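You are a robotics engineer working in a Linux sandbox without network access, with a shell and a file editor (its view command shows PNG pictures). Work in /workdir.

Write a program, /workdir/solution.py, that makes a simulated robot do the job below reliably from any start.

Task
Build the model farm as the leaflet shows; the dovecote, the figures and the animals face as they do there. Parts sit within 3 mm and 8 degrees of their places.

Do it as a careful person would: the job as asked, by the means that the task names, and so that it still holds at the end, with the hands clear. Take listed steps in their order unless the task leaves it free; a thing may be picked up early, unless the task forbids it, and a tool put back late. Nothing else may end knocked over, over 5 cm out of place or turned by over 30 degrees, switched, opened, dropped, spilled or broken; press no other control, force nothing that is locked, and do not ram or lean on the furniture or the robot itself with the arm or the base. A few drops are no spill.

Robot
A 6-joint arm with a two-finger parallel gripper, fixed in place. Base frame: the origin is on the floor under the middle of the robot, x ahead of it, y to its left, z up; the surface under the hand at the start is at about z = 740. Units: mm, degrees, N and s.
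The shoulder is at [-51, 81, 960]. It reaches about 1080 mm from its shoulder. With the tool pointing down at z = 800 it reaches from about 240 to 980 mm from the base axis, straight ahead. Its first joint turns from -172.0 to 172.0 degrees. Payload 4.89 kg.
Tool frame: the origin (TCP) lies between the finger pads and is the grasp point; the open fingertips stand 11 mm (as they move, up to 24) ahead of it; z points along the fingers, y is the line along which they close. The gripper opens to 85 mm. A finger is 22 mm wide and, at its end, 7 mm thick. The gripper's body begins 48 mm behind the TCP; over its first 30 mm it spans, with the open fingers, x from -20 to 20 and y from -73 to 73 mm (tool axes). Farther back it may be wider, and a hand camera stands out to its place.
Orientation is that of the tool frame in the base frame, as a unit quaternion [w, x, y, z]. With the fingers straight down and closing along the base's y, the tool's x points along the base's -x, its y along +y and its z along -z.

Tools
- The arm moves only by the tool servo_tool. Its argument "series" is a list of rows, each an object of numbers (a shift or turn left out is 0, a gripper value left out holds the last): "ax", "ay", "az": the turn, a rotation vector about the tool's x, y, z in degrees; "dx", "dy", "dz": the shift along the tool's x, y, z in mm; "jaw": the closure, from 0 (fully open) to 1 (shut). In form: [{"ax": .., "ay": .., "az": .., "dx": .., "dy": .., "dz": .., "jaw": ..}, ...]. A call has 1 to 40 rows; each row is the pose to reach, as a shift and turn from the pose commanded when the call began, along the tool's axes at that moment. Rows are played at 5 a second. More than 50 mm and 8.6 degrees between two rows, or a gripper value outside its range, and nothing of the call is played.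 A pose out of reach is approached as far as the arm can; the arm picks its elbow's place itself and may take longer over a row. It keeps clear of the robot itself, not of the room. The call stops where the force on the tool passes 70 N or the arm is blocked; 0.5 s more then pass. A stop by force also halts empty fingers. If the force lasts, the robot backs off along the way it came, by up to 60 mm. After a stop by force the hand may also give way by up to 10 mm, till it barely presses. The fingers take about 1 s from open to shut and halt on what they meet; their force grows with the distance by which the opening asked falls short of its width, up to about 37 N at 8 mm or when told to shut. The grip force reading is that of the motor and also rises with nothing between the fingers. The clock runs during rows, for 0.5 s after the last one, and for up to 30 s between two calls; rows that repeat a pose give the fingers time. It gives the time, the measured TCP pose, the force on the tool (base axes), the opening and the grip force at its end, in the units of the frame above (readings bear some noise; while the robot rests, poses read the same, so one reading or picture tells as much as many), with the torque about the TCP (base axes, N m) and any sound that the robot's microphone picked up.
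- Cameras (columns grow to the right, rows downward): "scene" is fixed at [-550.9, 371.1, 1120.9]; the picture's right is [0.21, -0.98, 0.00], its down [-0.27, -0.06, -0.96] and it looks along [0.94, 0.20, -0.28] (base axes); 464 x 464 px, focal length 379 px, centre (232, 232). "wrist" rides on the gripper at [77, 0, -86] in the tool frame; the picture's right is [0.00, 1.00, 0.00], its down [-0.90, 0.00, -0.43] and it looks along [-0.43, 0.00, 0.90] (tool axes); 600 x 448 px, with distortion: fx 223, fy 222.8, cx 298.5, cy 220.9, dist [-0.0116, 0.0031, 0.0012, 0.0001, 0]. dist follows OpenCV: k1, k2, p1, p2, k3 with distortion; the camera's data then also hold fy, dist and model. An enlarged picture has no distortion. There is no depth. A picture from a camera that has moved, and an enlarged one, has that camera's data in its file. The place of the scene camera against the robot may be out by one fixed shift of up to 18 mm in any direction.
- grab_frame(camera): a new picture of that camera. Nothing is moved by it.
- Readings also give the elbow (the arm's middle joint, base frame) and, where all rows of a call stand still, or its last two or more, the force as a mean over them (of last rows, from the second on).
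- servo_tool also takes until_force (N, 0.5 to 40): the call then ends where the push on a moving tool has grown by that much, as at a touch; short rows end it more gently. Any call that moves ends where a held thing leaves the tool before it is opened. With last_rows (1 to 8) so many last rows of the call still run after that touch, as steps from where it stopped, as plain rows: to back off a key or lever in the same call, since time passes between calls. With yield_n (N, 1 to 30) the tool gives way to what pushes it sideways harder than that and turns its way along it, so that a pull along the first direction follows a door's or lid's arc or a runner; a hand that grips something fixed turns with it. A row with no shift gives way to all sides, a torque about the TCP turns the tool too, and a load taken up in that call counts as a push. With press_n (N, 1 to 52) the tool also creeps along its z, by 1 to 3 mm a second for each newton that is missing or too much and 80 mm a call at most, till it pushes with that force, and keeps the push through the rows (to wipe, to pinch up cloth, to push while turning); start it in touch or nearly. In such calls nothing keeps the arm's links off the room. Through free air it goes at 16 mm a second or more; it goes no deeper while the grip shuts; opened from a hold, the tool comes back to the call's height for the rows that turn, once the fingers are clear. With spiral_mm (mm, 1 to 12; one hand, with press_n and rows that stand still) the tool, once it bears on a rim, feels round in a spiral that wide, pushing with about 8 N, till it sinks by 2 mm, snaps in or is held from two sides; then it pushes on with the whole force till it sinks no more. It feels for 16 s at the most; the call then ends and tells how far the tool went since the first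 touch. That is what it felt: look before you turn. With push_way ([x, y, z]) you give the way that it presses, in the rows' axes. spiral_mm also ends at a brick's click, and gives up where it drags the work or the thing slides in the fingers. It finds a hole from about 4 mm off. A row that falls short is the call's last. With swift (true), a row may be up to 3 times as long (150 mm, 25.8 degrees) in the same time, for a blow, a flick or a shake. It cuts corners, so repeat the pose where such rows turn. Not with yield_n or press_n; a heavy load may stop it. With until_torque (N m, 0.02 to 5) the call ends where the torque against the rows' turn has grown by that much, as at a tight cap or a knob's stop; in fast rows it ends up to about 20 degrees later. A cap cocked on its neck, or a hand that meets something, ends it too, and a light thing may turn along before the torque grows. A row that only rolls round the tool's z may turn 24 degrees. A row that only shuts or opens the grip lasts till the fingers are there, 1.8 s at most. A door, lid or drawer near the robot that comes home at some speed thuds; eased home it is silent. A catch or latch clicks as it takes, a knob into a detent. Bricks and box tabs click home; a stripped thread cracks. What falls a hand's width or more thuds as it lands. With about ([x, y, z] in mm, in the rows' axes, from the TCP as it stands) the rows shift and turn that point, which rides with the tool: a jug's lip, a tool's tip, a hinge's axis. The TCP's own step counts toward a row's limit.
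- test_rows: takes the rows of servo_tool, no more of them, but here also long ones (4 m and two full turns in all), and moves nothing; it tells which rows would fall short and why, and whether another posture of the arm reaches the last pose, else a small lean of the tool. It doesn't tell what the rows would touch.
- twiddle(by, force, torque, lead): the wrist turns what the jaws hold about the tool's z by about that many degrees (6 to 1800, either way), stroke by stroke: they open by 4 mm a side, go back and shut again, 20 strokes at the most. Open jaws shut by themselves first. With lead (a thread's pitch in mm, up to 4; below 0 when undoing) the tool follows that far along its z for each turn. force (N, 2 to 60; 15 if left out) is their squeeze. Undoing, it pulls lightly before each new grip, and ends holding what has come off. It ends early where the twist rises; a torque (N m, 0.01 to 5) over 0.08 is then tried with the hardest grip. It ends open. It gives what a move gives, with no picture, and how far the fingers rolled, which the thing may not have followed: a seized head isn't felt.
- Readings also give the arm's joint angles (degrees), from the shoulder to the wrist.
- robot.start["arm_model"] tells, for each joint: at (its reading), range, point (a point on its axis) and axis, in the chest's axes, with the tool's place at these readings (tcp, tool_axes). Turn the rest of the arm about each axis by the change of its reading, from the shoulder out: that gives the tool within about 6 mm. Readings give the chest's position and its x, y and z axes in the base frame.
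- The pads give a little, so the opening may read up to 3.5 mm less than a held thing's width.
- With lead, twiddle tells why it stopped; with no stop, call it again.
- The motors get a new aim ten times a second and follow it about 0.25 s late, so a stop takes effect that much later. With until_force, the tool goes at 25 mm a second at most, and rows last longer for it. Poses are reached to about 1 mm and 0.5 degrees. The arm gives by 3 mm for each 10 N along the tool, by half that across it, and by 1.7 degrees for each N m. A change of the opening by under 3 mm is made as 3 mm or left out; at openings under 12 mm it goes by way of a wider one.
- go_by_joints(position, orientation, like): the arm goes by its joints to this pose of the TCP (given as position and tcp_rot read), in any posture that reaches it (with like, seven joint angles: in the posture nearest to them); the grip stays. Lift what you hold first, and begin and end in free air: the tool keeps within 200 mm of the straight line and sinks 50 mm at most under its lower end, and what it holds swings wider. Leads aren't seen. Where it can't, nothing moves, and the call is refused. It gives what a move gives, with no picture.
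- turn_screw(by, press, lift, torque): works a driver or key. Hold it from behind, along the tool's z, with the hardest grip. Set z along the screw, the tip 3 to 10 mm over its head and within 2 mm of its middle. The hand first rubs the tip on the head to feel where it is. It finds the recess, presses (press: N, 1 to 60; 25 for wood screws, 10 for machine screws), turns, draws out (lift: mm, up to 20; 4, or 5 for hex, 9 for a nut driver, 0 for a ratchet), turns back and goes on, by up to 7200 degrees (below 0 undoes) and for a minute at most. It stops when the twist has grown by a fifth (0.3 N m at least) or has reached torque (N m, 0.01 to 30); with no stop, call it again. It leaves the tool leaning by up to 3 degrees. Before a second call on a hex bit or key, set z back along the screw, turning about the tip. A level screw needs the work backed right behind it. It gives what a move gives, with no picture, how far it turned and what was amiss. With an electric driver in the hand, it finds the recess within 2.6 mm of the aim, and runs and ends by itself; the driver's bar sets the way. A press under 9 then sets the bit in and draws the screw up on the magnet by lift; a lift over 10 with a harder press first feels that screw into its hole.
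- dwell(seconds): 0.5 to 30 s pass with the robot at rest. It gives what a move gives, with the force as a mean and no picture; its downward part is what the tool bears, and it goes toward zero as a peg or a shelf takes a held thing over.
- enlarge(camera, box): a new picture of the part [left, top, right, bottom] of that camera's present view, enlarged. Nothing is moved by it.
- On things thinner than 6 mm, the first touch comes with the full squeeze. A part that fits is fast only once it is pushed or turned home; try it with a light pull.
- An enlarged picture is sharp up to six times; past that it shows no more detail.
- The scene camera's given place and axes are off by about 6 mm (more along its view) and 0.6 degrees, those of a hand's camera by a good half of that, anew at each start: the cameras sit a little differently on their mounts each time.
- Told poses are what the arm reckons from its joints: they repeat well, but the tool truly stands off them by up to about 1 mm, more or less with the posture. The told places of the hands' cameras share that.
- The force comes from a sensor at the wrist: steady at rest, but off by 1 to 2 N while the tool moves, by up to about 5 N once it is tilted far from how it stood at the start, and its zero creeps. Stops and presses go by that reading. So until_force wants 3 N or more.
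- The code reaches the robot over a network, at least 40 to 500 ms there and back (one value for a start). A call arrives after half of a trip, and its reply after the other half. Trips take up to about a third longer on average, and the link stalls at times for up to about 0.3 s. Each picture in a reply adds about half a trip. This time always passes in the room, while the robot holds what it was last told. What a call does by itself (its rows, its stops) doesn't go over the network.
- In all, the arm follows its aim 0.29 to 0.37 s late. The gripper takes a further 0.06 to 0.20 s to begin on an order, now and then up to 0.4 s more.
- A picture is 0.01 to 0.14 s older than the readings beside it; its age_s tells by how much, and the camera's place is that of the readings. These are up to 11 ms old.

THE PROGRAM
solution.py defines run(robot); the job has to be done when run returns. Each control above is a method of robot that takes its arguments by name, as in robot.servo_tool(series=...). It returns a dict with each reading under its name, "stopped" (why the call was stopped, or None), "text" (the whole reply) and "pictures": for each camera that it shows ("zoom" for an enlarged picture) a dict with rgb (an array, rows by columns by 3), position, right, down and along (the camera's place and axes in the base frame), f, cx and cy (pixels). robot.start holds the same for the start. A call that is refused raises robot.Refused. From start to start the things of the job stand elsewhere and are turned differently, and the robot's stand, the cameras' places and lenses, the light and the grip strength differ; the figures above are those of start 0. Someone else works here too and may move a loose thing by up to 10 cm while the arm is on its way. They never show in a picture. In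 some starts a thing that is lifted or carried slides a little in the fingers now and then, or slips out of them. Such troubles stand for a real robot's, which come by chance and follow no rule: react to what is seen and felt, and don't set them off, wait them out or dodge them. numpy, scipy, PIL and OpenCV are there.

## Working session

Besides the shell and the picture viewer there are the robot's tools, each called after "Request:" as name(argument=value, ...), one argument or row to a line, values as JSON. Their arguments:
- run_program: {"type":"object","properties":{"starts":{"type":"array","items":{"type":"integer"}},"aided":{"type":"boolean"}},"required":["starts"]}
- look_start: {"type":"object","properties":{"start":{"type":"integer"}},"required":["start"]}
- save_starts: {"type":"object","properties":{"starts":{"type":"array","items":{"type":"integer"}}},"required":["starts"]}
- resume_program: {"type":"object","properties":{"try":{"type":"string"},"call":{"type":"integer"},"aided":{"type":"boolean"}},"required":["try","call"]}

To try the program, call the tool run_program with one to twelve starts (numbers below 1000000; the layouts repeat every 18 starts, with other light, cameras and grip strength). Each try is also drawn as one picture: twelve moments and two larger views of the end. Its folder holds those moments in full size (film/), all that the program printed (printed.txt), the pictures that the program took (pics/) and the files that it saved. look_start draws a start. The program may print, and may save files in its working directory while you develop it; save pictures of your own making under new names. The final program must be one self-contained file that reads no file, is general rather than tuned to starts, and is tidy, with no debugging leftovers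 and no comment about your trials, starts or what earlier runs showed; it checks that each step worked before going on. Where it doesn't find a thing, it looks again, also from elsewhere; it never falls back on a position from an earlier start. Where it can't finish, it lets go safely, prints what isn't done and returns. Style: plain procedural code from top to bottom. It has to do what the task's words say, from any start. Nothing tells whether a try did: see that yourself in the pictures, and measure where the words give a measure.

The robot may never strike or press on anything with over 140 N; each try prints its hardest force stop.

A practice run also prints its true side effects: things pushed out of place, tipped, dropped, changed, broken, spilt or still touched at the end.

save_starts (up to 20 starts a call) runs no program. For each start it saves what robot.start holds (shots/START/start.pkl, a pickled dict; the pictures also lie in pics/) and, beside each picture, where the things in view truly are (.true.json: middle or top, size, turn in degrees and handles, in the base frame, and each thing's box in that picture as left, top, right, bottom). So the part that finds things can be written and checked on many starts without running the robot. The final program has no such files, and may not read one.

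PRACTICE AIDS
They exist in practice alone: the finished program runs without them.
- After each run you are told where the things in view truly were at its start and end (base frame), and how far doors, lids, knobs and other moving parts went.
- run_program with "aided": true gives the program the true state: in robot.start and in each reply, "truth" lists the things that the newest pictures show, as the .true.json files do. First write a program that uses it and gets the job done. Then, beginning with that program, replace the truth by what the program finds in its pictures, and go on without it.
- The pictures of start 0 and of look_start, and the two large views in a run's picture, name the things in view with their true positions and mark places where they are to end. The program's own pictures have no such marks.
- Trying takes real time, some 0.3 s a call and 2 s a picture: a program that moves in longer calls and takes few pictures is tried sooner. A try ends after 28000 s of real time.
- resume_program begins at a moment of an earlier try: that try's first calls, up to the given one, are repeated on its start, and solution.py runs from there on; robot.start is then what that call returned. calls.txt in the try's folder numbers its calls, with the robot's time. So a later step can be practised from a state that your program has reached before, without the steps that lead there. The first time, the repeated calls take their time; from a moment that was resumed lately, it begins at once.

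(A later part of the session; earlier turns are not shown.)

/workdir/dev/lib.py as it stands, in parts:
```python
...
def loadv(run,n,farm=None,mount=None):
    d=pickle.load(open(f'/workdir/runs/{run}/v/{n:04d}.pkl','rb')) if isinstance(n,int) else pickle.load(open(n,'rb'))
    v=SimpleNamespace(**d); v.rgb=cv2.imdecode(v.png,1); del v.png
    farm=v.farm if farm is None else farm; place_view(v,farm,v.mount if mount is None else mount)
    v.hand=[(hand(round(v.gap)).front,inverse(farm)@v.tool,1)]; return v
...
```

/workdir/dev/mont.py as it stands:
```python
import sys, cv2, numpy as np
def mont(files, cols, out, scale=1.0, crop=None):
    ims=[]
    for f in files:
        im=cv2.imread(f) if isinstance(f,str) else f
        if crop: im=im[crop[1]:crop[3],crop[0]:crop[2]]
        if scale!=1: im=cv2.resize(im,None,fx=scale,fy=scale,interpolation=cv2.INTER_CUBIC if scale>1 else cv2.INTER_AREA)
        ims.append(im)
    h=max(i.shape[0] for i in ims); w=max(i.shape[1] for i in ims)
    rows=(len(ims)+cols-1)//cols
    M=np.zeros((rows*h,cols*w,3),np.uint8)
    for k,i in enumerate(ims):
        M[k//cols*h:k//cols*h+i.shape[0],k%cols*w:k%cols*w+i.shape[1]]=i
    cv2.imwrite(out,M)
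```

Request:
run_program(
  starts=[0,1,2,3,4,5,6,7,8],
)

```text
start 0: the program ran to its end; ended at 90 s after 63 calls; force stops 0; side effects: none; picture: runs/013_start0/film.png
truly, at the start (base frame, mm): long barn wall middle [283.0, 757.0, 789.0], turned -45.0 degrees; short barn wall middle [44.0, 796.0, 746.0], turned -82.0 degrees; short barn wall middle [176.0, 934.0, 746.0], turned 124.0 degrees; barn post middle [198.0, 743.0, 788.0], turned -45.0 degrees; barn post middle [233.0, 707.0, 788.0], turned -45.0 degrees; clay donkey middle [242.0, 482.0, 780.0], turned 3.0 degrees; barn beam middle [208.0, 407.0, 755.0], turned -61.0 degrees; barn roof middle [120.0, 588.0, 779.0], turned -170.0 degrees; dovecote foot middle [622.0, 396.0, 782.0], turned -45.0 degrees; dovecote loft middle [456.0, 258.0, 777.0], turned -45.0 degrees; dovecote roof middle [513.0, 195.0, 775.0], turned -45.0 degrees; brass finial middle [424.0, 314.0, 773.0], turned -77.0 degrees; model cypress middle [742.0, 297.0, 807.0], turned -45.0 degrees; model cypress middle [693.0, 248.0, 807.0], turned -45.0 degrees; model well middle [679.0, 340.0, 768.0], turned -45.0 degrees; well canopy middle [603.0, 156.0, 777.0], turned -62.0 degrees
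truly, at the end (base frame, mm): long barn wall middle [283.0, 757.0, 789.0], turned -45.0 degrees; short barn wall middle [44.0, 796.0, 746.0], turned -82.0 degrees; short barn wall middle [176.0, 934.0, 746.0], turned 124.0 degrees; barn post middle [198.0, 743.0, 788.0], turned -45.0 degrees; barn post middle [233.0, 707.0, 788.0], turned -45.0 degrees; clay donkey middle [242.0, 482.0, 780.0], turned 3.0 degrees; barn beam middle [208.0, 407.0, 755.0], turned -61.0 degrees; barn roof middle [120.0, 588.0, 779.0], turned -170.0 degrees; dovecote foot middle [622.0, 396.0, 782.0], turned -45.0 degrees; dovecote loft middle [456.0, 258.0, 777.0], turned -45.0 degrees; dovecote roof middle [513.0, 195.0, 775.0], turned -45.0 degrees; brass finial middle [424.0, 314.0, 773.0], turned -77.0 degrees; model cypress middle [742.0, 297.0, 807.0], turned -45.0 degrees; model cypress middle [693.0, 248.0, 807.0], turned -45.0 degrees; model well middle [679.0, 340.0, 768.0], turned -45.0 degrees; well canopy middle [603.0, 156.0, 777.0], turned -62.0 degrees
cal True [ 0.41 -2.65  2.09 -0.05 -0.18 -0.07  0.02]

start 1: the program ran to its end; ended at 111 s after 63 calls; force stops 0; side effects: none; picture: runs/013_start1/film.png
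truly, at the start (base frame, mm): long barn wall middle [459.0, 721.0, 789.0], turned -45.0 degrees; short barn wall middle [378.0, 803.0, 789.0], turned -45.0 degrees; short barn wall middle [274.0, 738.0, 789.0], turned -27.0 degrees; barn post middle [375.0, 707.0, 788.0], turned -45.0 degrees; barn post middle [410.0, 672.0, 788.0], turned -45.0 degrees; clay donkey middle [451.0, 631.0, 780.0], turned -45.0 degrees; barn beam middle [420.0, 352.0, 758.0], turned -48.0 degrees; barn roof middle [330.0, 572.0, 779.0], turned 68.0 degrees; dovecote foot middle [799.0, 361.0, 782.0], turned -45.0 degrees; dovecote loft middle [677.0, 230.0, 777.0], turned 132.0 degrees; dovecote roof middle [656.0, 126.0, 775.0], turned -2.0 degrees; brass finial middle [503.0, 340.0, 773.0], turned -53.0 degrees; model cypress middle [919.0, 262.0, 807.0], turned -45.0 degrees; model cypress middle [870.0, 212.0, 807.0], turned -45.0 degrees; model well middle [856.0, 304.0, 768.0], turned -45.0 degrees; well canopy middle [726.0, 34.0, 763.0], turned -25.0 degrees
truly, at the end (base frame, mm): long barn wall middle [459.0, 721.0, 789.0], turned -45.0 degrees; short barn wall middle [378.0, 803.0, 789.0], turned -45.0 degrees; short barn wall middle [274.0, 738.0, 789.0], turned -27.0 degrees; barn post middle [375.0, 707.0, 788.0], turned -45.0 degrees; barn post middle [410.0, 672.0, 788.0], turned -45.0 degrees; clay donkey middle [451.0, 631.0, 780.0], turned -45.0 degrees; barn beam middle [420.0, 352.0, 758.0], turned -48.0 degrees; barn roof middle [330.0, 572.0, 779.0], turned 68.0 degrees; dovecote foot middle [799.0, 361.0, 782.0], turned -45.0 degrees; dovecote loft middle [677.0, 230.0, 777.0], turned 132.0 degrees; dovecote roof middle [656.0, 126.0, 775.0], turned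 -2.0 degrees; brass finial middle [503.0, 340.0, 773.0], turned -53.0 degrees; model cypress middle [919.0, 262.0, 807.0], turned -45.0 degrees; model cypress middle [870.0, 212.0, 807.0], turned -45.0 degrees; model well middle [856.0, 304.0, 768.0], turned -45.0 degrees; well canopy middle [726.0, 34.0, 763.0], turned -25.0 degrees
cal True [ 1.01  2.21 -2.58  0.06 -0.21  0.1   0.07]

start 2: the program ran to its end; ended at 89 s after 63 calls; force stops 0; side effects: none; picture: runs/013_start2/film.png
truly, at the start (base frame, mm): long barn wall middle [424.0, 615.0, 789.0], turned -45.0 degrees; short barn wall middle [327.0, 546.0, 789.0], turned 63.0 degrees; short barn wall middle [290.0, 644.0, 789.0], turned -45.0 degrees; barn post middle [339.0, 601.0, 788.0], turned -45.0 degrees; barn post middle [375.0, 566.0, 788.0], turned -45.0 degrees; clay donkey middle [415.0, 525.0, 780.0], turned -45.0 degrees; barn beam middle [381.0, 239.0, 756.0], turned -30.0 degrees; barn roof middle [262.0, 495.0, 779.0], turned -45.0 degrees; dovecote foot middle [764.0, 255.0, 782.0], turned -45.0 degrees; dovecote loft middle [597.0, 117.0, 777.0], turned -45.0 degrees; dovecote roof middle [654.0, 53.0, 775.0], turned -45.0 degrees; brass finial middle [510.0, 212.0, 773.0], turned 131.0 degrees; model cypress middle [884.0, 156.0, 807.0], turned -45.0 degrees; model cypress middle [834.0, 106.0, 807.0], turned -45.0 degrees; model well middle [820.0, 198.0, 768.0], turned -45.0 degrees; well canopy middle [748.0, 32.0, 764.0], turned 33.0 degrees
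truly, at the end (base frame, mm): long barn wall middle [424.0, 615.0, 789.0], turned -45.0 degrees; short barn wall middle [327.0, 546.0, 789.0], turned 63.0 degrees; short barn wall middle [290.0, 644.0, 789.0], turned -45.0 degrees; barn post middle [339.0, 601.0, 788.0], turned -45.0 degrees; barn post middle [375.0, 566.0, 788.0], turned -45.0 degrees; clay donkey middle [415.0, 525.0, 780.0], turned -45.0 degrees; barn beam middle [381.0, 239.0, 756.0], turned -30.0 degrees; barn roof middle [262.0, 495.0, 779.0], turned -45.0 degrees; dovecote foot middle [764.0, 255.0, 782.0], turned -45.0 degrees; dovecote loft middle [597.0, 117.0, 777.0], turned -45.0 degrees; dovecote roof middle [654.0, 53.0, 775.0], turned -45.0 degrees; brass finial middle [510.0, 212.0, 773.0], turned 131.0 degrees; model cypress middle [884.0, 156.0, 807.0], turned -45.0 degrees; model cypress middle [834.0, 106.0, 807.0], turned -45.0 degrees; model well middle [820.0, 198.0, 768.0], turned -45.0 degrees; well canopy middle [748.0, 32.0, 764.0], turned 33.0 degrees
cal True [-0.78  2.55 -5.46  0.07 -0.31 -0.13  0.03]

start 3: the program ran to its end; ended at 89 s after 63 calls; force stops 0; side effects: none; picture: runs/013_start3/film.png
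truly, at the start (base frame, mm): long barn wall middle [318.0, 721.0, 789.0], turned -45.0 degrees; short barn wall middle [237.0, 803.0, 789.0], turned -45.0 degrees; short barn wall middle [141.0, 742.0, 789.0], turned 25.0 degrees; barn post middle [233.0, 707.0, 788.0], turned -45.0 degrees; barn post middle [269.0, 672.0, 788.0], turned -45.0 degrees; clay donkey middle [245.0, 534.0, 780.0], turned 55.0 degrees; barn beam middle [241.0, 360.0, 749.0], turned 133.0 degrees; barn roof middle [82.0, 635.0, 779.0], turned -17.0 degrees; dovecote foot middle [658.0, 361.0, 782.0], turned -45.0 degrees; dovecote loft middle [491.0, 223.0, 777.0], turned -45.0 degrees; dovecote roof middle [548.0, 159.0, 775.0], turned -45.0 degrees; brass finial middle [286.0, 445.0, 773.0], turned 47.0 degrees; model cypress middle [778.0, 262.0, 807.0], turned -45.0 degrees; model cypress middle [728.0, 212.0, 807.0], turned -45.0 degrees; model well middle [714.0, 304.0, 768.0], turned -45.0 degrees; well canopy middle [639.0, 66.0, 768.0], turned -141.0 degrees
truly, at the end (base frame, mm): long barn wall middle [318.0, 721.0, 789.0], turned -45.0 degrees; short barn wall middle [237.0, 803.0, 789.0], turned -45.0 degrees; short barn wall middle [141.0, 742.0, 789.0], turned 25.0 degrees; barn post middle [233.0, 707.0, 788.0], turned -45.0 degrees; barn post middle [269.0, 672.0, 788.0], turned -45.0 degrees; clay donkey middle [245.0, 534.0, 780.0], turned 55.0 degrees; barn beam middle [241.0, 360.0, 749.0], turned 133.0 degrees; barn roof middle [82.0, 635.0, 779.0], turned -17.0 degrees; dovecote foot middle [658.0, 361.0, 782.0], turned -45.0 degrees; dovecote loft middle [491.0, 223.0, 777.0], turned -45.0 degrees; dovecote roof middle [548.0, 159.0, 775.0], turned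 -45.0 degrees; brass finial middle [286.0, 445.0, 773.0], turned 47.0 degrees; model cypress middle [778.0, 262.0, 807.0], turned -45.0 degrees; model cypress middle [728.0, 212.0, 807.0], turned -45.0 degrees; model well middle [714.0, 304.0, 768.0], turned -45.0 degrees; well canopy middle [639.0, 66.0, 768.0], turned -141.0 degrees
cal True [-2.56  2.29 10.33 -0.16  0.02 -0.28 -0.18]

start 4: the program ran to its end; ended at 105 s after 63 calls; force stops 0; side effects: none; picture: runs/013_start4/film.png
truly, at the start (base frame, mm): long barn wall middle [354.0, 686.0, 789.0], turned -45.0 degrees; short barn wall middle [223.0, 841.0, 746.0], turned 135.0 degrees; short barn wall middle [113.0, 723.0, 746.0], turned 81.0 degrees; barn post middle [269.0, 672.0, 788.0], turned -45.0 degrees; barn post middle [304.0, 636.0, 788.0], turned -45.0 degrees; clay donkey middle [345.0, 596.0, 780.0], turned -45.0 degrees; barn beam middle [293.0, 349.0, 758.0], turned 113.0 degrees; barn roof middle [220.0, 563.0, 779.0], turned -78.0 degrees; dovecote foot middle [693.0, 325.0, 782.0], turned -45.0 degrees; dovecote loft middle [527.0, 187.0, 777.0], turned -45.0 degrees; dovecote roof middle [583.0, 124.0, 775.0], turned -45.0 degrees; brass finial middle [414.0, 349.0, 773.0], turned 14.0 degrees; model cypress middle [813.0, 226.0, 807.0], turned -45.0 degrees; model cypress middle [764.0, 177.0, 807.0], turned -45.0 degrees; model well middle [750.0, 269.0, 768.0], turned -45.0 degrees; well canopy middle [657.0, 17.0, 759.0], turned -83.0 degrees
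truly, at the end (base frame, mm): long barn wall middle [354.0, 686.0, 789.0], turned -45.0 degrees; short barn wall middle [223.0, 841.0, 746.0], turned 135.0 degrees; short barn wall middle [113.0, 723.0, 746.0], turned 81.0 degrees; barn post middle [269.0, 672.0, 788.0], turned -45.0 degrees; barn post middle [304.0, 636.0, 788.0], turned -45.0 degrees; clay donkey middle [345.0, 596.0, 780.0], turned -45.0 degrees; barn beam middle [293.0, 349.0, 758.0], turned 113.0 degrees; barn roof middle [220.0, 563.0, 779.0], turned -78.0 degrees; dovecote foot middle [693.0, 325.0, 782.0], turned -45.0 degrees; dovecote loft middle [527.0, 187.0, 777.0], turned -45.0 degrees; dovecote roof middle [583.0, 124.0, 775.0], turned -45.0 degrees; brass finial middle [414.0, 349.0, 773.0], turned 14.0 degrees; model cypress middle [813.0, 226.0, 807.0], turned -45.0 degrees; model cypress middle [764.0, 177.0, 807.0], turned -45.0 degrees; model well middle [750.0, 269.0, 768.0], turned -45.0 degrees; well canopy middle [657.0, 17.0, 759.0], turned -83.0 degrees
cal True [ 1.13 -0.67 -2.96  0.16 -0.17 -0.28 -0.27]

start 5: the program ran to its end; ended at 109 s after 63 calls; force stops 0; side effects: none; picture: runs/013_start5/film.png
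truly, at the start (base frame, mm): long barn wall middle [354.0, 686.0, 789.0], turned -45.0 degrees; short barn wall middle [272.0, 767.0, 789.0], turned -45.0 degrees; short barn wall middle [193.0, 727.0, 789.0], turned -46.0 degrees; barn post middle [269.0, 672.0, 788.0], turned -45.0 degrees; barn post middle [304.0, 636.0, 788.0], turned -45.0 degrees; clay donkey middle [288.0, 529.0, 780.0], turned -3.0 degrees; barn beam middle [359.0, 349.0, 758.0], turned -22.0 degrees; barn roof middle [153.0, 609.0, 779.0], turned 123.0 degrees; dovecote foot middle [693.0, 325.0, 782.0], turned -45.0 degrees; dovecote loft middle [527.0, 187.0, 777.0], turned -45.0 degrees; dovecote roof middle [583.0, 124.0, 775.0], turned -45.0 degrees; brass finial middle [424.0, 265.0, 773.0], turned -24.0 degrees; model cypress middle [813.0, 226.0, 807.0], turned -45.0 degrees; model cypress middle [764.0, 177.0, 807.0], turned -45.0 degrees; model well middle [750.0, 269.0, 768.0], turned -45.0 degrees; well canopy middle [626.0, 14.0, 758.0], turned 162.0 degrees
truly, at the end (base frame, mm): long barn wall middle [354.0, 686.0, 789.0], turned -45.0 degrees; short barn wall middle [272.0, 767.0, 789.0], turned -45.0 degrees; short barn wall middle [193.0, 727.0, 789.0], turned -46.0 degrees; barn post middle [269.0, 672.0, 788.0], turned -45.0 degrees; barn post middle [304.0, 636.0, 788.0], turned -45.0 degrees; clay donkey middle [288.0, 529.0, 780.0], turned -3.0 degrees; barn beam middle [359.0, 349.0, 758.0], turned -22.0 degrees; barn roof middle [153.0, 609.0, 779.0], turned 123.0 degrees; dovecote foot middle [693.0, 325.0, 782.0], turned -45.0 degrees; dovecote loft middle [527.0, 187.0, 777.0], turned -45.0 degrees; dovecote roof middle [583.0, 124.0, 775.0], turned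 -45.0 degrees; brass finial middle [424.0, 265.0, 773.0], turned -24.0 degrees; model cypress middle [813.0, 226.0, 807.0], turned -45.0 degrees; model cypress middle [764.0, 177.0, 807.0], turned -45.0 degrees; model well middle [750.0, 269.0, 768.0], turned -45.0 degrees; well canopy middle [626.0, 14.0, 758.0], turned 162.0 degrees
cal True [-3.42 -3.47  0.87  0.13  0.05  0.06 -0.52]

start 6: the program ran to its end; ended at 90 s after 63 calls; force stops 0; side effects: none; picture: runs/013_start6/film.png
truly, at the start (base frame, mm): long barn wall middle [389.0, 721.0, 789.0], turned -45.0 degrees; short barn wall middle [283.0, 824.0, 789.0], turned -51.0 degrees; short barn wall middle [255.0, 750.0, 789.0], turned -45.0 degrees; barn post middle [304.0, 707.0, 788.0], turned -45.0 degrees; barn post middle [339.0, 672.0, 788.0], turned -45.0 degrees; clay donkey middle [272.0, 497.0, 780.0], turned -125.0 degrees; barn beam middle [424.0, 310.0, 758.0], turned 112.0 degrees; barn roof middle [201.0, 621.0, 779.0], turned 73.0 degrees; dovecote foot middle [728.0, 361.0, 782.0], turned -45.0 degrees; dovecote loft middle [562.0, 223.0, 777.0], turned -45.0 degrees; dovecote roof middle [619.0, 159.0, 775.0], turned -45.0 degrees; brass finial middle [457.0, 366.0, 773.0], turned -147.0 degrees; model cypress middle [849.0, 262.0, 807.0], turned -45.0 degrees; model cypress middle [799.0, 212.0, 807.0], turned -45.0 degrees; model well middle [785.0, 304.0, 768.0], turned -45.0 degrees; well canopy middle [622.0, 56.0, 754.0], turned -151.0 degrees
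truly, at the end (base frame, mm): long barn wall middle [389.0, 721.0, 789.0], turned -45.0 degrees; short barn wall middle [283.0, 824.0, 789.0], turned -51.0 degrees; short barn wall middle [255.0, 750.0, 789.0], turned -45.0 degrees; barn post middle [304.0, 707.0, 788.0], turned -45.0 degrees; barn post middle [339.0, 672.0, 788.0], turned -45.0 degrees; clay donkey middle [272.0, 497.0, 780.0], turned -125.0 degrees; barn beam middle [424.0, 310.0, 758.0], turned 112.0 degrees; barn roof middle [201.0, 621.0, 779.0], turned 73.0 degrees; dovecote foot middle [728.0, 361.0, 782.0], turned -45.0 degrees; dovecote loft middle [562.0, 223.0, 777.0], turned -45.0 degrees; dovecote roof middle [619.0, 159.0, 775.0], turned -45.0 degrees; brass finial middle [457.0, 366.0, 773.0], turned -147.0 degrees; model cypress middle [849.0, 262.0, 807.0], turned -45.0 degrees; model cypress middle [799.0, 212.0, 807.0], turned -45.0 degrees; model well middle [785.0, 304.0, 768.0], turned -45.0 degrees; well canopy middle [622.0, 56.0, 754.0], turned -151.0 degrees
cal True [-1.52  0.89  0.74  0.58 -0.28  0.13 -0.33]

start 7: the program ran to its end; ended at 99 s after 63 calls; force stops 0; side effects: none; picture: runs/013_start7/film.png
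truly, at the start (base frame, mm): long barn wall middle [353.0, 686.0, 789.0], turned -45.0 degrees; short barn wall middle [213.0, 818.0, 746.0], turned 58.0 degrees; short barn wall middle [219.0, 714.0, 789.0], turned -45.0 degrees; barn post middle [269.0, 672.0, 788.0], turned -45.0 degrees; barn post middle [304.0, 636.0, 788.0], turned -45.0 degrees; clay donkey middle [345.0, 596.0, 780.0], turned -45.0 degrees; barn beam middle [287.0, 396.0, 758.0], turned -53.0 degrees; barn roof middle [205.0, 549.0, 779.0], turned 28.0 degrees; dovecote foot middle [693.0, 325.0, 782.0], turned -45.0 degrees; dovecote loft middle [527.0, 187.0, 777.0], turned -45.0 degrees; dovecote roof middle [548.0, 94.0, 775.0], turned -100.0 degrees; brass finial middle [486.0, 226.0, 773.0], turned -76.0 degrees; model cypress middle [813.0, 226.0, 807.0], turned -45.0 degrees; model cypress middle [764.0, 177.0, 807.0], turned -45.0 degrees; model well middle [749.0, 269.0, 768.0], turned -45.0 degrees; well canopy middle [621.0, 43.0, 759.0], turned -91.0 degrees
truly, at the end (base frame, mm): long barn wall middle [353.0, 686.0, 789.0], turned -45.0 degrees; short barn wall middle [213.0, 818.0, 746.0], turned 58.0 degrees; short barn wall middle [219.0, 714.0, 789.0], turned -45.0 degrees; barn post middle [269.0, 672.0, 788.0], turned -45.0 degrees; barn post middle [304.0, 636.0, 788.0], turned -45.0 degrees; clay donkey middle [345.0, 596.0, 780.0], turned -45.0 degrees; barn beam middle [287.0, 396.0, 758.0], turned -53.0 degrees; barn roof middle [205.0, 549.0, 779.0], turned 28.0 degrees; dovecote foot middle [693.0, 325.0, 782.0], turned -45.0 degrees; dovecote loft middle [527.0, 187.0, 777.0], turned -45.0 degrees; dovecote roof middle [548.0, 94.0, 775.0], turned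 -100.0 degrees; model cypress middle [813.0, 226.0, 807.0], turned -45.0 degrees; model cypress middle [764.0, 177.0, 807.0], turned -45.0 degrees; model well middle [749.0, 269.0, 768.0], turned -45.0 degrees; well canopy middle [621.0, 43.0, 759.0], turned -91.0 degrees; clay shepherd middle [626.0, 272.0, 786.0], turned -45.0 degrees
cal True [-0.66 -2.36  5.88  0.02 -0.22 -0.07 -0.13]

start 8: the program ran to its end; ended at 108 s after 63 calls; force stops 0; side effects: none; picture: runs/013_start8/film.png
truly, at the start (base frame, mm): long barn wall middle [459.0, 721.0, 789.0], turned -45.0 degrees; short barn wall middle [261.0, 733.0, 789.0], turned -175.0 degrees; short barn wall middle [278.0, 834.0, 746.0], turned 106.0 degrees; barn post middle [375.0, 707.0, 788.0], turned -45.0 degrees; barn post middle [410.0, 672.0, 788.0], turned -45.0 degrees; clay donkey middle [451.0, 631.0, 780.0], turned -45.0 degrees; barn beam middle [456.0, 378.0, 758.0], turned -32.0 degrees; barn roof middle [327.0, 580.0, 779.0], turned -40.0 degrees; dovecote foot middle [799.0, 361.0, 782.0], turned -45.0 degrees; dovecote loft middle [633.0, 223.0, 777.0], turned -45.0 degrees; dovecote roof middle [689.0, 159.0, 775.0], turned -45.0 degrees; brass finial middle [590.0, 190.0, 773.0], turned 42.0 degrees; model cypress middle [919.0, 262.0, 807.0], turned -45.0 degrees; model cypress middle [870.0, 212.0, 807.0], turned -45.0 degrees; model well middle [856.0, 304.0, 768.0], turned -45.0 degrees; well canopy middle [551.0, 221.0, 759.0], turned -98.0 degrees
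truly, at the end (base frame, mm): long barn wall middle [459.0, 721.0, 789.0], turned -45.0 degrees; short barn wall middle [261.0, 733.0, 789.0], turned -175.0 degrees; short barn wall middle [278.0, 834.0, 746.0], turned 106.0 degrees; barn post middle [375.0, 707.0, 788.0], turned -45.0 degrees; barn post middle [410.0, 672.0, 788.0], turned -45.0 degrees; clay donkey middle [451.0, 631.0, 780.0], turned -45.0 degrees; barn beam middle [456.0, 378.0, 758.0], turned -32.0 degrees; barn roof middle [327.0, 580.0, 779.0], turned -40.0 degrees; dovecote foot middle [799.0, 361.0, 782.0], turned -45.0 degrees; dovecote loft middle [633.0, 223.0, 777.0], turned -45.0 degrees; dovecote roof middle [689.0, 159.0, 775.0], turned -45.0 degrees; brass finial middle [590.0, 190.0, 773.0], turned 42.0 degrees; model cypress middle [919.0, 262.0, 807.0], turned -45.0 degrees; model cypress middle [870.0, 212.0, 807.0], turned -45.0 degrees; model well middle [856.0, 304.0, 768.0], turned -45.0 degrees; well canopy middle [551.0, 221.0, 759.0], turned -98.0 degrees
cal True [-2.26 -0.89  3.25 -0.21 -0.3  -0.24 -0.14]
```

Request:
run_program(
  starts=[9,10,11,12,13,14,15,16,17],
)

```text
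start 9: the program ran to its end; ended at 105 s after 63 calls; force stops 0; side effects: none; picture: runs/014_start9/film.png
truly, at the start (base frame, mm): long barn wall middle [354.0, 686.0, 789.0], turned -45.0 degrees; short barn wall middle [118.0, 725.0, 759.0], turned -131.0 degrees; short barn wall middle [192.0, 799.0, 746.0], turned 145.0 degrees; barn post middle [269.0, 672.0, 788.0], turned -45.0 degrees; barn post middle [304.0, 636.0, 788.0], turned -45.0 degrees; clay donkey middle [345.0, 596.0, 780.0], turned -45.0 degrees; barn beam middle [320.0, 286.0, 746.0], turned 133.0 degrees; barn roof middle [232.0, 557.0, 779.0], turned -78.0 degrees; dovecote foot middle [693.0, 325.0, 782.0], turned -45.0 degrees; dovecote loft middle [527.0, 187.0, 777.0], turned -45.0 degrees; dovecote roof middle [564.0, 104.0, 775.0], turned 18.0 degrees; brass finial middle [618.0, 320.0, 773.0], turned -25.0 degrees; model cypress middle [813.0, 226.0, 807.0], turned -45.0 degrees; model cypress middle [764.0, 177.0, 807.0], turned -45.0 degrees; model well middle [750.0, 269.0, 768.0], turned -45.0 degrees; well canopy middle [794.0, 98.0, 763.0], turned 78.0 degrees
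truly, at the end (base frame, mm): long barn wall middle [354.0, 686.0, 789.0], turned -45.0 degrees; short barn wall middle [118.0, 725.0, 759.0], turned -131.0 degrees; short barn wall middle [192.0, 799.0, 746.0], turned 145.0 degrees; barn post middle [269.0, 672.0, 788.0], turned -45.0 degrees; barn post middle [304.0, 636.0, 788.0], turned -45.0 degrees; clay donkey middle [345.0, 596.0, 780.0], turned -45.0 degrees; barn beam middle [320.0, 286.0, 746.0], turned 133.0 degrees; barn roof middle [232.0, 557.0, 779.0], turned -78.0 degrees; dovecote foot middle [693.0, 325.0, 782.0], turned -45.0 degrees; dovecote loft middle [527.0, 187.0, 777.0], turned -45.0 degrees; dovecote roof middle [564.0, 104.0, 775.0], turned 18.0 degrees; brass finial middle [618.0, 320.0, 773.0], turned -25.0 degrees; model cypress middle [813.0, 226.0, 807.0], turned -45.0 degrees; model cypress middle [764.0, 177.0, 807.0], turned -45.0 degrees; model well middle [750.0, 269.0, 768.0], turned -45.0 degrees; well canopy middle [794.0, 98.0, 763.0], turned 78.0 degrees
cal True [ 2.67 -0.67  2.97  0.06 -0.06 -0.06 -0.25]

start 10: the program ran to its end; ended at 99 s after 66 calls; force stops 0; side effects: none; picture: runs/014_start10/film.png
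truly, at the start (base frame, mm): long barn wall middle [283.0, 615.0, 789.0], turned -45.0 degrees; short barn wall middle [202.0, 697.0, 789.0], turned -45.0 degrees; short barn wall middle [103.0, 606.0, 789.0], turned -60.0 degrees; barn post middle [198.0, 601.0, 788.0], turned -45.0 degrees; barn post middle [233.0, 566.0, 788.0], turned -45.0 degrees; clay donkey middle [274.0, 525.0, 780.0], turned -45.0 degrees; barn beam middle [312.0, 185.0, 758.0], turned 128.0 degrees; barn roof middle [127.0, 443.0, 779.0], turned -102.0 degrees; dovecote foot middle [622.0, 255.0, 782.0], turned -45.0 degrees; dovecote loft middle [456.0, 117.0, 777.0], turned -45.0 degrees; dovecote roof middle [513.0, 53.0, 775.0], turned -45.0 degrees; brass finial middle [360.0, 257.0, 773.0], turned -73.0 degrees; model cypress middle [742.0, 156.0, 807.0], turned -45.0 degrees; model cypress middle [693.0, 106.0, 807.0], turned -45.0 degrees; model well middle [679.0, 198.0, 768.0], turned -45.0 degrees; well canopy middle [625.0, -120.0, 747.0], turned 40.0 degrees
truly, at the end (base frame, mm): long barn wall middle [283.0, 615.0, 789.0], turned -45.0 degrees; short barn wall middle [202.0, 697.0, 789.0], turned -45.0 degrees; short barn wall middle [103.0, 606.0, 789.0], turned -60.0 degrees; barn post middle [198.0, 601.0, 788.0], turned -45.0 degrees; barn post middle [233.0, 566.0, 788.0], turned -45.0 degrees; clay donkey middle [274.0, 525.0, 780.0], turned -45.0 degrees; barn beam middle [312.0, 185.0, 758.0], turned 128.0 degrees; barn roof middle [127.0, 443.0, 779.0], turned -102.0 degrees; dovecote foot middle [622.0, 255.0, 782.0], turned -45.0 degrees; dovecote loft middle [456.0, 117.0, 777.0], turned -45.0 degrees; dovecote roof middle [513.0, 53.0, 775.0],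 turned -45.0 degrees; brass finial middle [360.0, 257.0, 773.0], turned -73.0 degrees; model cypress middle [742.0, 156.0, 807.0], turned -45.0 degrees; model cypress middle [693.0, 106.0, 807.0], turned -45.0 degrees; model well middle [679.0, 198.0, 768.0], turned -45.0 degrees; well canopy middle [625.0, -120.0, 747.0], turned 40.0 degrees
cal True [ 0.54 -1.51 -0.97 -0.05 -0.14  0.34  0.01]

start 11: the program ran to its end; ended at 103 s after 63 calls; force stops 0; side effects: none; picture: runs/014_start11/film.png
truly, at the start (base frame, mm): long barn wall middle [389.0, 721.0, 789.0], turned -45.0 degrees; short barn wall middle [278.0, 644.0, 789.0], turned -46.0 degrees; short barn wall middle [103.0, 717.0, 746.0], turned -49.0 degrees; barn post middle [304.0, 707.0, 788.0], turned -45.0 degrees; barn post middle [339.0, 672.0, 788.0], turned -45.0 degrees; clay donkey middle [333.0, 425.0, 780.0], turned 12.0 degrees; barn beam middle [274.0, 481.0, 758.0], turned 42.0 degrees; barn roof middle [197.0, 568.0, 779.0], turned 117.0 degrees; dovecote foot middle [728.0, 361.0, 782.0], turned -45.0 degrees; dovecote loft middle [562.0, 223.0, 777.0], turned -45.0 degrees; dovecote roof middle [619.0, 159.0, 775.0], turned -45.0 degrees; brass finial middle [397.0, 368.0, 773.0], turned 52.0 degrees; model cypress middle [848.0, 262.0, 807.0], turned -45.0 degrees; model cypress middle [799.0, 212.0, 807.0], turned -45.0 degrees; model well middle [785.0, 304.0, 768.0], turned -45.0 degrees; well canopy middle [706.0, -2.0, 763.0], turned 38.0 degrees
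truly, at the end (base frame, mm): long barn wall middle [389.0, 721.0, 789.0], turned -45.0 degrees; short barn wall middle [278.0, 644.0, 789.0], turned -46.0 degrees; short barn wall middle [103.0, 717.0, 746.0], turned -49.0 degrees; barn post middle [304.0, 707.0, 788.0], turned -45.0 degrees; barn post middle [339.0, 672.0, 788.0], turned -45.0 degrees; clay donkey middle [333.0, 425.0, 780.0], turned 12.0 degrees; barn beam middle [274.0, 481.0, 758.0], turned 42.0 degrees; barn roof middle [197.0, 568.0, 779.0], turned 117.0 degrees; dovecote foot middle [728.0, 361.0, 782.0], turned -45.0 degrees; dovecote loft middle [562.0, 223.0, 777.0], turned -45.0 degrees; dovecote roof middle [619.0, 159.0, 775.0], turned -45.0 degrees; brass finial middle [397.0, 368.0, 773.0], turned 52.0 degrees; model cypress middle [848.0, 262.0, 807.0], turned -45.0 degrees; model cypress middle [799.0, 212.0, 807.0], turned -45.0 degrees; model well middle [785.0, 304.0, 768.0], turned -45.0 degrees; well canopy middle [706.0, -2.0, 763.0], turned 38.0 degrees
cal True [-2.06  4.57 -0.84 -0.19  0.38 -0.13 -0.49]

start 12: the program ran to its end; ended at 108 s after 63 calls; force stops 0; side effects: none; picture: runs/014_start12/film.png
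truly, at the start (base frame, mm): long barn wall middle [353.0, 757.0, 789.0], turned -45.0 degrees; short barn wall middle [272.0, 838.0, 789.0], turned -45.0 degrees; short barn wall middle [131.0, 733.0, 789.0], turned 174.0 degrees; barn post middle [269.0, 743.0, 788.0], turned -45.0 degrees; barn post middle [304.0, 707.0, 788.0], turned -45.0 degrees; clay donkey middle [289.0, 532.0, 780.0], turned 125.0 degrees; barn beam middle [315.0, 401.0, 758.0], turned -72.0 degrees; barn roof middle [163.0, 604.0, 779.0], turned 141.0 degrees; dovecote foot middle [693.0, 396.0, 782.0], turned -45.0 degrees; dovecote loft middle [527.0, 258.0, 777.0], turned -45.0 degrees; dovecote roof middle [583.0, 195.0, 775.0], turned -45.0 degrees; brass finial middle [474.0, 295.0, 773.0], turned 3.0 degrees; model cypress middle [813.0, 297.0, 807.0], turned -45.0 degrees; model cypress middle [764.0, 248.0, 807.0], turned -45.0 degrees; model well middle [749.0, 340.0, 768.0], turned -45.0 degrees; well canopy middle [655.0, 76.0, 763.0], turned 43.0 degrees
truly, at the end (base frame, mm): long barn wall middle [353.0, 757.0, 789.0], turned -45.0 degrees; short barn wall middle [272.0, 838.0, 789.0], turned -45.0 degrees; short barn wall middle [131.0, 733.0, 789.0], turned 174.0 degrees; barn post middle [269.0, 743.0, 788.0], turned -45.0 degrees; barn post middle [304.0, 707.0, 788.0], turned -45.0 degrees; clay donkey middle [289.0, 532.0, 780.0], turned 125.0 degrees; barn beam middle [315.0, 401.0, 758.0], turned -72.0 degrees; barn roof middle [163.0, 604.0, 779.0], turned 141.0 degrees; dovecote foot middle [693.0, 396.0, 782.0], turned -45.0 degrees; dovecote loft middle [527.0, 258.0, 777.0], turned -45.0 degrees; dovecote roof middle [583.0, 195.0, 775.0], turned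 -45.0 degrees; brass finial middle [474.0, 295.0, 773.0], turned 3.0 degrees; model cypress middle [813.0, 297.0, 807.0], turned -45.0 degrees; model cypress middle [764.0, 248.0, 807.0], turned -45.0 degrees; model well middle [749.0, 340.0, 768.0], turned -45.0 degrees; well canopy middle [655.0, 76.0, 763.0], turned 43.0 degrees
cal True [-1.04 -1.02 -3.2  -0.35 -0.47  0.19  0.02]

start 13: the program ran to its end; ended at 106 s after 63 calls; force stops 0; side effects: none; picture: runs/014_start13/film.png
truly, at the start (base frame, mm): long barn wall middle [389.0, 721.0, 789.0], turned -45.0 degrees; short barn wall middle [252.0, 655.0, 789.0], turned -45.0 degrees; short barn wall middle [173.0, 711.0, 789.0], turned -96.0 degrees; barn post middle [304.0, 707.0, 788.0], turned -45.0 degrees; barn post middle [339.0, 672.0, 788.0], turned -45.0 degrees; clay donkey middle [318.0, 520.0, 780.0], turned 43.0 degrees; barn beam middle [416.0, 320.0, 758.0], turned 128.0 degrees; barn roof middle [187.0, 564.0, 779.0], turned -50.0 degrees; dovecote foot middle [728.0, 361.0, 782.0], turned -45.0 degrees; dovecote loft middle [562.0, 223.0, 777.0], turned -45.0 degrees; dovecote roof middle [619.0, 159.0, 775.0], turned -45.0 degrees; brass finial middle [279.0, 438.0, 773.0], turned -121.0 degrees; model cypress middle [849.0, 262.0, 807.0], turned -45.0 degrees; model cypress middle [799.0, 212.0, 807.0], turned -45.0 degrees; model well middle [785.0, 304.0, 768.0], turned -45.0 degrees; well canopy middle [676.0, 45.0, 758.0], turned -101.0 degrees
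truly, at the end (base frame, mm): long barn wall middle [389.0, 721.0, 789.0], turned -45.0 degrees; short barn wall middle [252.0, 655.0, 789.0], turned -45.0 degrees; short barn wall middle [173.0, 711.0, 789.0], turned -96.0 degrees; barn post middle [304.0, 707.0, 788.0], turned -45.0 degrees; barn post middle [339.0, 672.0, 788.0], turned -45.0 degrees; clay donkey middle [318.0, 520.0, 780.0], turned 43.0 degrees; barn beam middle [416.0, 320.0, 758.0], turned 128.0 degrees; barn roof middle [187.0, 564.0, 779.0], turned -50.0 degrees; dovecote foot middle [728.0, 361.0, 782.0], turned -45.0 degrees; dovecote loft middle [562.0, 223.0, 777.0], turned -45.0 degrees; dovecote roof middle [619.0, 159.0, 775.0], turned -45.0 degrees; brass finial middle [279.0, 438.0, 773.0], turned -121.0 degrees; model cypress middle [849.0, 262.0, 807.0], turned -45.0 degrees; model cypress middle [799.0, 212.0, 807.0], turned -45.0 degrees; model well middle [785.0, 304.0, 768.0], turned -45.0 degrees; well canopy middle [676.0, 45.0, 758.0], turned -101.0 degrees
cal True [ 1.   -0.97  0.21 -0.06  0.32 -0.35  0.1 ]

start 14: the program ran to its end; ended at 107 s after 63 calls; force stops 0; side effects: none; picture: runs/014_start14/film.png
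truly, at the start (base frame, mm): long barn wall middle [424.0, 686.0, 789.0], turned -45.0 degrees; short barn wall middle [193.0, 663.0, 789.0], turned 162.0 degrees; short barn wall middle [290.0, 714.0, 789.0], turned -45.0 degrees; barn post middle [339.0, 672.0, 788.0], turned -45.0 degrees; barn post middle [375.0, 636.0, 788.0], turned -45.0 degrees; clay donkey middle [152.0, 507.0, 749.0], turned 134.0 degrees; barn beam middle [425.0, 342.0, 758.0], turned -29.0 degrees; barn roof middle [262.0, 566.0, 779.0], turned -45.0 degrees; dovecote foot middle [764.0, 325.0, 782.0], turned -45.0 degrees; dovecote loft middle [598.0, 187.0, 777.0], turned -45.0 degrees; dovecote roof middle [654.0, 124.0, 775.0], turned -45.0 degrees; brass finial middle [523.0, 289.0, 773.0], turned 170.0 degrees; model cypress middle [884.0, 226.0, 807.0], turned -45.0 degrees; model cypress middle [834.0, 177.0, 807.0], turned -45.0 degrees; model well middle [820.0, 269.0, 768.0], turned -45.0 degrees; well canopy middle [720.0, -44.0, 763.0], turned 68.0 degrees
truly, at the end (base frame, mm): long barn wall middle [424.0, 686.0, 789.0], turned -45.0 degrees; short barn wall middle [193.0, 663.0, 789.0], turned 162.0 degrees; short barn wall middle [290.0, 714.0, 789.0], turned -45.0 degrees; barn post middle [339.0, 672.0, 788.0], turned -45.0 degrees; barn post middle [375.0, 636.0, 788.0], turned -45.0 degrees; clay donkey middle [152.0, 507.0, 749.0], turned 134.0 degrees; barn beam middle [425.0, 342.0, 758.0], turned -29.0 degrees; barn roof middle [262.0, 566.0, 779.0], turned -45.0 degrees; dovecote foot middle [764.0, 325.0, 782.0], turned -45.0 degrees; dovecote loft middle [598.0, 187.0, 777.0], turned -45.0 degrees; dovecote roof middle [654.0, 124.0, 775.0], turned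 -45.0 degrees; brass finial middle [523.0, 289.0, 773.0], turned 170.0 degrees; model cypress middle [884.0, 226.0, 807.0], turned -45.0 degrees; model cypress middle [834.0, 177.0, 807.0], turned -45.0 degrees; model well middle [820.0, 269.0, 768.0], turned -45.0 degrees; well canopy middle [720.0, -44.0, 763.0], turned 68.0 degrees
cal True [-3.19 -1.92  1.08  0.01 -0.18  0.21 -0.  ]

start 15: the program ran to its end; ended at 113 s after 63 calls; force stops 0; side effects: none; picture: runs/014_start15/film.png
truly, at the start (base frame, mm): long barn wall middle [353.0, 686.0, 789.0], turned -45.0 degrees; short barn wall middle [272.0, 767.0, 789.0], turned -45.0 degrees; short barn wall middle [209.0, 652.0, 789.0], turned 32.0 degrees; barn post middle [269.0, 672.0, 788.0], turned -45.0 degrees; barn post middle [304.0, 636.0, 788.0], turned -45.0 degrees; clay donkey middle [345.0, 596.0, 780.0], turned -45.0 degrees; barn beam middle [253.0, 494.0, 758.0], turned 44.0 degrees; barn roof middle [140.0, 569.0, 779.0], turned 57.0 degrees; dovecote foot middle [693.0, 325.0, 782.0], turned -45.0 degrees; dovecote loft middle [527.0, 187.0, 777.0], turned -45.0 degrees; dovecote roof middle [583.0, 124.0, 775.0], turned -45.0 degrees; brass finial middle [411.0, 211.0, 761.0], turned -139.0 degrees; model cypress middle [813.0, 226.0, 807.0], turned -45.0 degrees; model cypress middle [764.0, 177.0, 807.0], turned -45.0 degrees; model well middle [749.0, 269.0, 768.0], turned -45.0 degrees; well canopy middle [762.0, 111.0, 768.0], turned 34.0 degrees
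truly, at the end (base frame, mm): long barn wall middle [353.0, 686.0, 789.0], turned -45.0 degrees; short barn wall middle [272.0, 767.0, 789.0], turned -45.0 degrees; short barn wall middle [209.0, 652.0, 789.0], turned 32.0 degrees; barn post middle [269.0, 672.0, 788.0], turned -45.0 degrees; barn post middle [304.0, 636.0, 788.0], turned -45.0 degrees; clay donkey middle [345.0, 596.0, 780.0], turned -45.0 degrees; barn beam middle [253.0, 494.0, 758.0], turned 44.0 degrees; barn roof middle [140.0, 569.0, 779.0], turned 57.0 degrees; dovecote foot middle [693.0, 325.0, 782.0], turned -45.0 degrees; dovecote loft middle [527.0, 187.0, 777.0], turned -45.0 degrees; dovecote roof middle [583.0, 124.0, 775.0], turned -45.0 degrees; brass finial middle [411.0, 211.0, 761.0], turned -139.0 degrees; model cypress middle [813.0, 226.0, 807.0], turned -45.0 degrees; model cypress middle [764.0, 177.0, 807.0], turned -45.0 degrees; model well middle [749.0, 269.0, 768.0], turned -45.0 degrees; well canopy middle [762.0, 111.0, 768.0], turned 34.0 degrees
cal True [-0.59  1.74 -4.21  0.26  0.16  0.11 -0.44]

start 16: the program ran to its end; ended at 97 s after 66 calls; force stops 0; side effects: none; picture: runs/014_start16/film.png
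truly, at the start (base frame, mm): long barn wall middle [283.0, 615.0, 789.0], turned -45.0 degrees; short barn wall middle [201.0, 697.0, 789.0], turned -45.0 degrees; short barn wall middle [78.0, 613.0, 789.0], turned -125.0 degrees; barn post middle [198.0, 601.0, 788.0], turned -45.0 degrees; barn post middle [233.0, 566.0, 788.0], turned -45.0 degrees; clay donkey middle [274.0, 525.0, 780.0], turned -45.0 degrees; barn beam middle [166.0, 281.0, 746.0], turned 137.0 degrees; barn roof middle [179.0, 468.0, 779.0], turned -148.0 degrees; dovecote foot middle [622.0, 255.0, 782.0], turned -45.0 degrees; dovecote loft middle [456.0, 117.0, 777.0], turned -45.0 degrees; dovecote roof middle [513.0, 53.0, 775.0], turned -45.0 degrees; brass finial middle [361.0, 232.0, 773.0], turned 150.0 degrees; model cypress middle [742.0, 156.0, 807.0], turned -45.0 degrees; model cypress middle [693.0, 106.0, 807.0], turned -45.0 degrees; model well middle [679.0, 198.0, 768.0], turned -45.0 degrees; well canopy middle [562.0, -77.0, 763.0], turned -19.0 degrees
truly, at the end (base frame, mm): long barn wall middle [283.0, 615.0, 789.0], turned -45.0 degrees; short barn wall middle [201.0, 697.0, 789.0], turned -45.0 degrees; short barn wall middle [78.0, 613.0, 789.0], turned -125.0 degrees; barn post middle [198.0, 601.0, 788.0], turned -45.0 degrees; barn post middle [233.0, 566.0, 788.0], turned -45.0 degrees; clay donkey middle [274.0, 525.0, 780.0], turned -45.0 degrees; barn beam middle [166.0, 281.0, 746.0], turned 137.0 degrees; barn roof middle [179.0, 468.0, 779.0], turned -148.0 degrees; dovecote foot middle [622.0, 255.0, 782.0], turned -45.0 degrees; dovecote loft middle [456.0, 117.0, 777.0], turned -45.0 degrees; dovecote roof middle [513.0, 53.0, 775.0],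 turned -45.0 degrees; brass finial middle [361.0, 232.0, 773.0], turned 150.0 degrees; model cypress middle [742.0, 156.0, 807.0], turned -45.0 degrees; model cypress middle [693.0, 106.0, 807.0], turned -45.0 degrees; model well middle [679.0, 198.0, 768.0], turned -45.0 degrees; well canopy middle [562.0, -77.0, 763.0], turned -19.0 degrees
cal True [ 0.99 -1.15 -6.02 -0.01 -0.46  0.08 -0.47]

start 17: the program ran to its end; ended at 94 s after 63 calls; force stops 0; side effects: none; picture: runs/014_start17/film.png
truly, at the start (base frame, mm): long barn wall middle [318.0, 721.0, 789.0], turned -45.0 degrees; short barn wall middle [237.0, 803.0, 789.0], turned -45.0 degrees; short barn wall middle [184.0, 750.0, 789.0], turned -45.0 degrees; barn post middle [233.0, 707.0, 788.0], turned -45.0 degrees; barn post middle [269.0, 672.0, 788.0], turned -45.0 degrees; clay donkey middle [362.0, 328.0, 780.0], turned 89.0 degrees; barn beam middle [233.0, 440.0, 758.0], turned 48.0 degrees; barn roof middle [70.0, 623.0, 779.0], turned 68.0 degrees; dovecote foot middle [658.0, 361.0, 782.0], turned -45.0 degrees; dovecote loft middle [491.0, 223.0, 777.0], turned -45.0 degrees; dovecote roof middle [548.0, 159.0, 775.0], turned -45.0 degrees; brass finial middle [266.0, 352.0, 761.0], turned -5.0 degrees; model cypress middle [778.0, 262.0, 807.0], turned -45.0 degrees; model cypress middle [728.0, 212.0, 807.0], turned -45.0 degrees; model well middle [714.0, 304.0, 768.0], turned -45.0 degrees; well canopy middle [380.0, 199.0, 747.0], turned 97.0 degrees
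truly, at the end (base frame, mm): long barn wall middle [318.0, 721.0, 789.0], turned -45.0 degrees; short barn wall middle [237.0, 803.0, 789.0], turned -45.0 degrees; short barn wall middle [184.0, 750.0, 789.0], turned -45.0 degrees; barn post middle [233.0, 707.0, 788.0], turned -45.0 degrees; barn post middle [269.0, 672.0, 788.0], turned -45.0 degrees; clay donkey middle [362.0, 328.0, 780.0], turned 89.0 degrees; barn beam middle [233.0, 440.0, 758.0], turned 48.0 degrees; barn roof middle [70.0, 623.0, 779.0], turned 68.0 degrees; dovecote foot middle [658.0, 361.0, 782.0], turned -45.0 degrees; dovecote loft middle [491.0, 223.0, 777.0], turned -45.0 degrees; dovecote roof middle [548.0, 159.0, 775.0], turned -45.0 degrees; brass finial middle [266.0, 352.0, 761.0], turned -5.0 degrees; model cypress middle [778.0, 262.0, 807.0], turned -45.0 degrees; model cypress middle [728.0, 212.0, 807.0], turned -45.0 degrees; model well middle [714.0, 304.0, 768.0], turned -45.0 degrees; well canopy middle [380.0, 199.0, 747.0], turned 97.0 degrees
cal True [-2.55 -1.04 -3.4  -0.17  0.24  0.24  0.08]
```

```bash
cd /workdir/dev; for r in ../runs/01[34]_*; do echo $r $(grep calibrated $r/trace.txt | sed 's/.*\] *\([0-9]* [0-9.]*\)$/\1/') $(grep -c snap $r/trace.txt) $(tail -1 $r/trace.txt); done; python - <<'E'
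from lib import *
R=sorted(glob.glob('/workdir/runs/01[34]_*'),key=lambda r:int(r.split('start')[1]))
ims=[]
for r in R:
    v=loadv('',sorted(glob.glob(r+'/v/*.pkl'))[-1]); ims.append(v.rgb[::-1,::-1,::-1][60:400,40:560])
mont(ims,4,'m2.png',.85)
E
```

```text
../runs/013_start0 760 0.1 31 [90s real 105 cpu 5] end
../runs/013_start1 776 0.1 31 [110s real 113 cpu 6] end
../runs/013_start2 784 0.1 31 [89s real 94 cpu 6] end
../runs/013_start3 729 0.1 31 [89s real 82 cpu 5] end
../runs/013_start4 750 0.09 31 [105s real 105 cpu 6] end
../runs/013_start5 770 0.12 31 [108s real 114 cpu 6] end
../runs/013_start6 754 0.11 31 [90s real 95 cpu 5] end
../runs/013_start7 746 0.17 31 [99s real 110 cpu 5] end
../runs/013_start8 734 0.14 31 [107s real 106 cpu 6] end
../runs/014_start10 764 0.08 31 [99s real 103 cpu 5] end
../runs/014_start11 723 0.09 31 [102s real 102 cpu 5] end
../runs/014_start12 741 0.12 31 [108s real 105 cpu 5] end
../runs/014_start13 747 0.14 31 [106s real 105 cpu 5] end
../runs/014_start14 757 0.09 31 [106s real 103 cpu 5] end
../runs/014_start15 773 0.11 31 [113s real 107 cpu 5] end
../runs/014_start16 746 0.14 31 [97s real 99 cpu 6] end
../runs/014_start17 765 0.09 31 [93s real 95 cpu 5] end
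../runs/014_start9 747 0.1 31 [105s real 103 cpu 5] end
```

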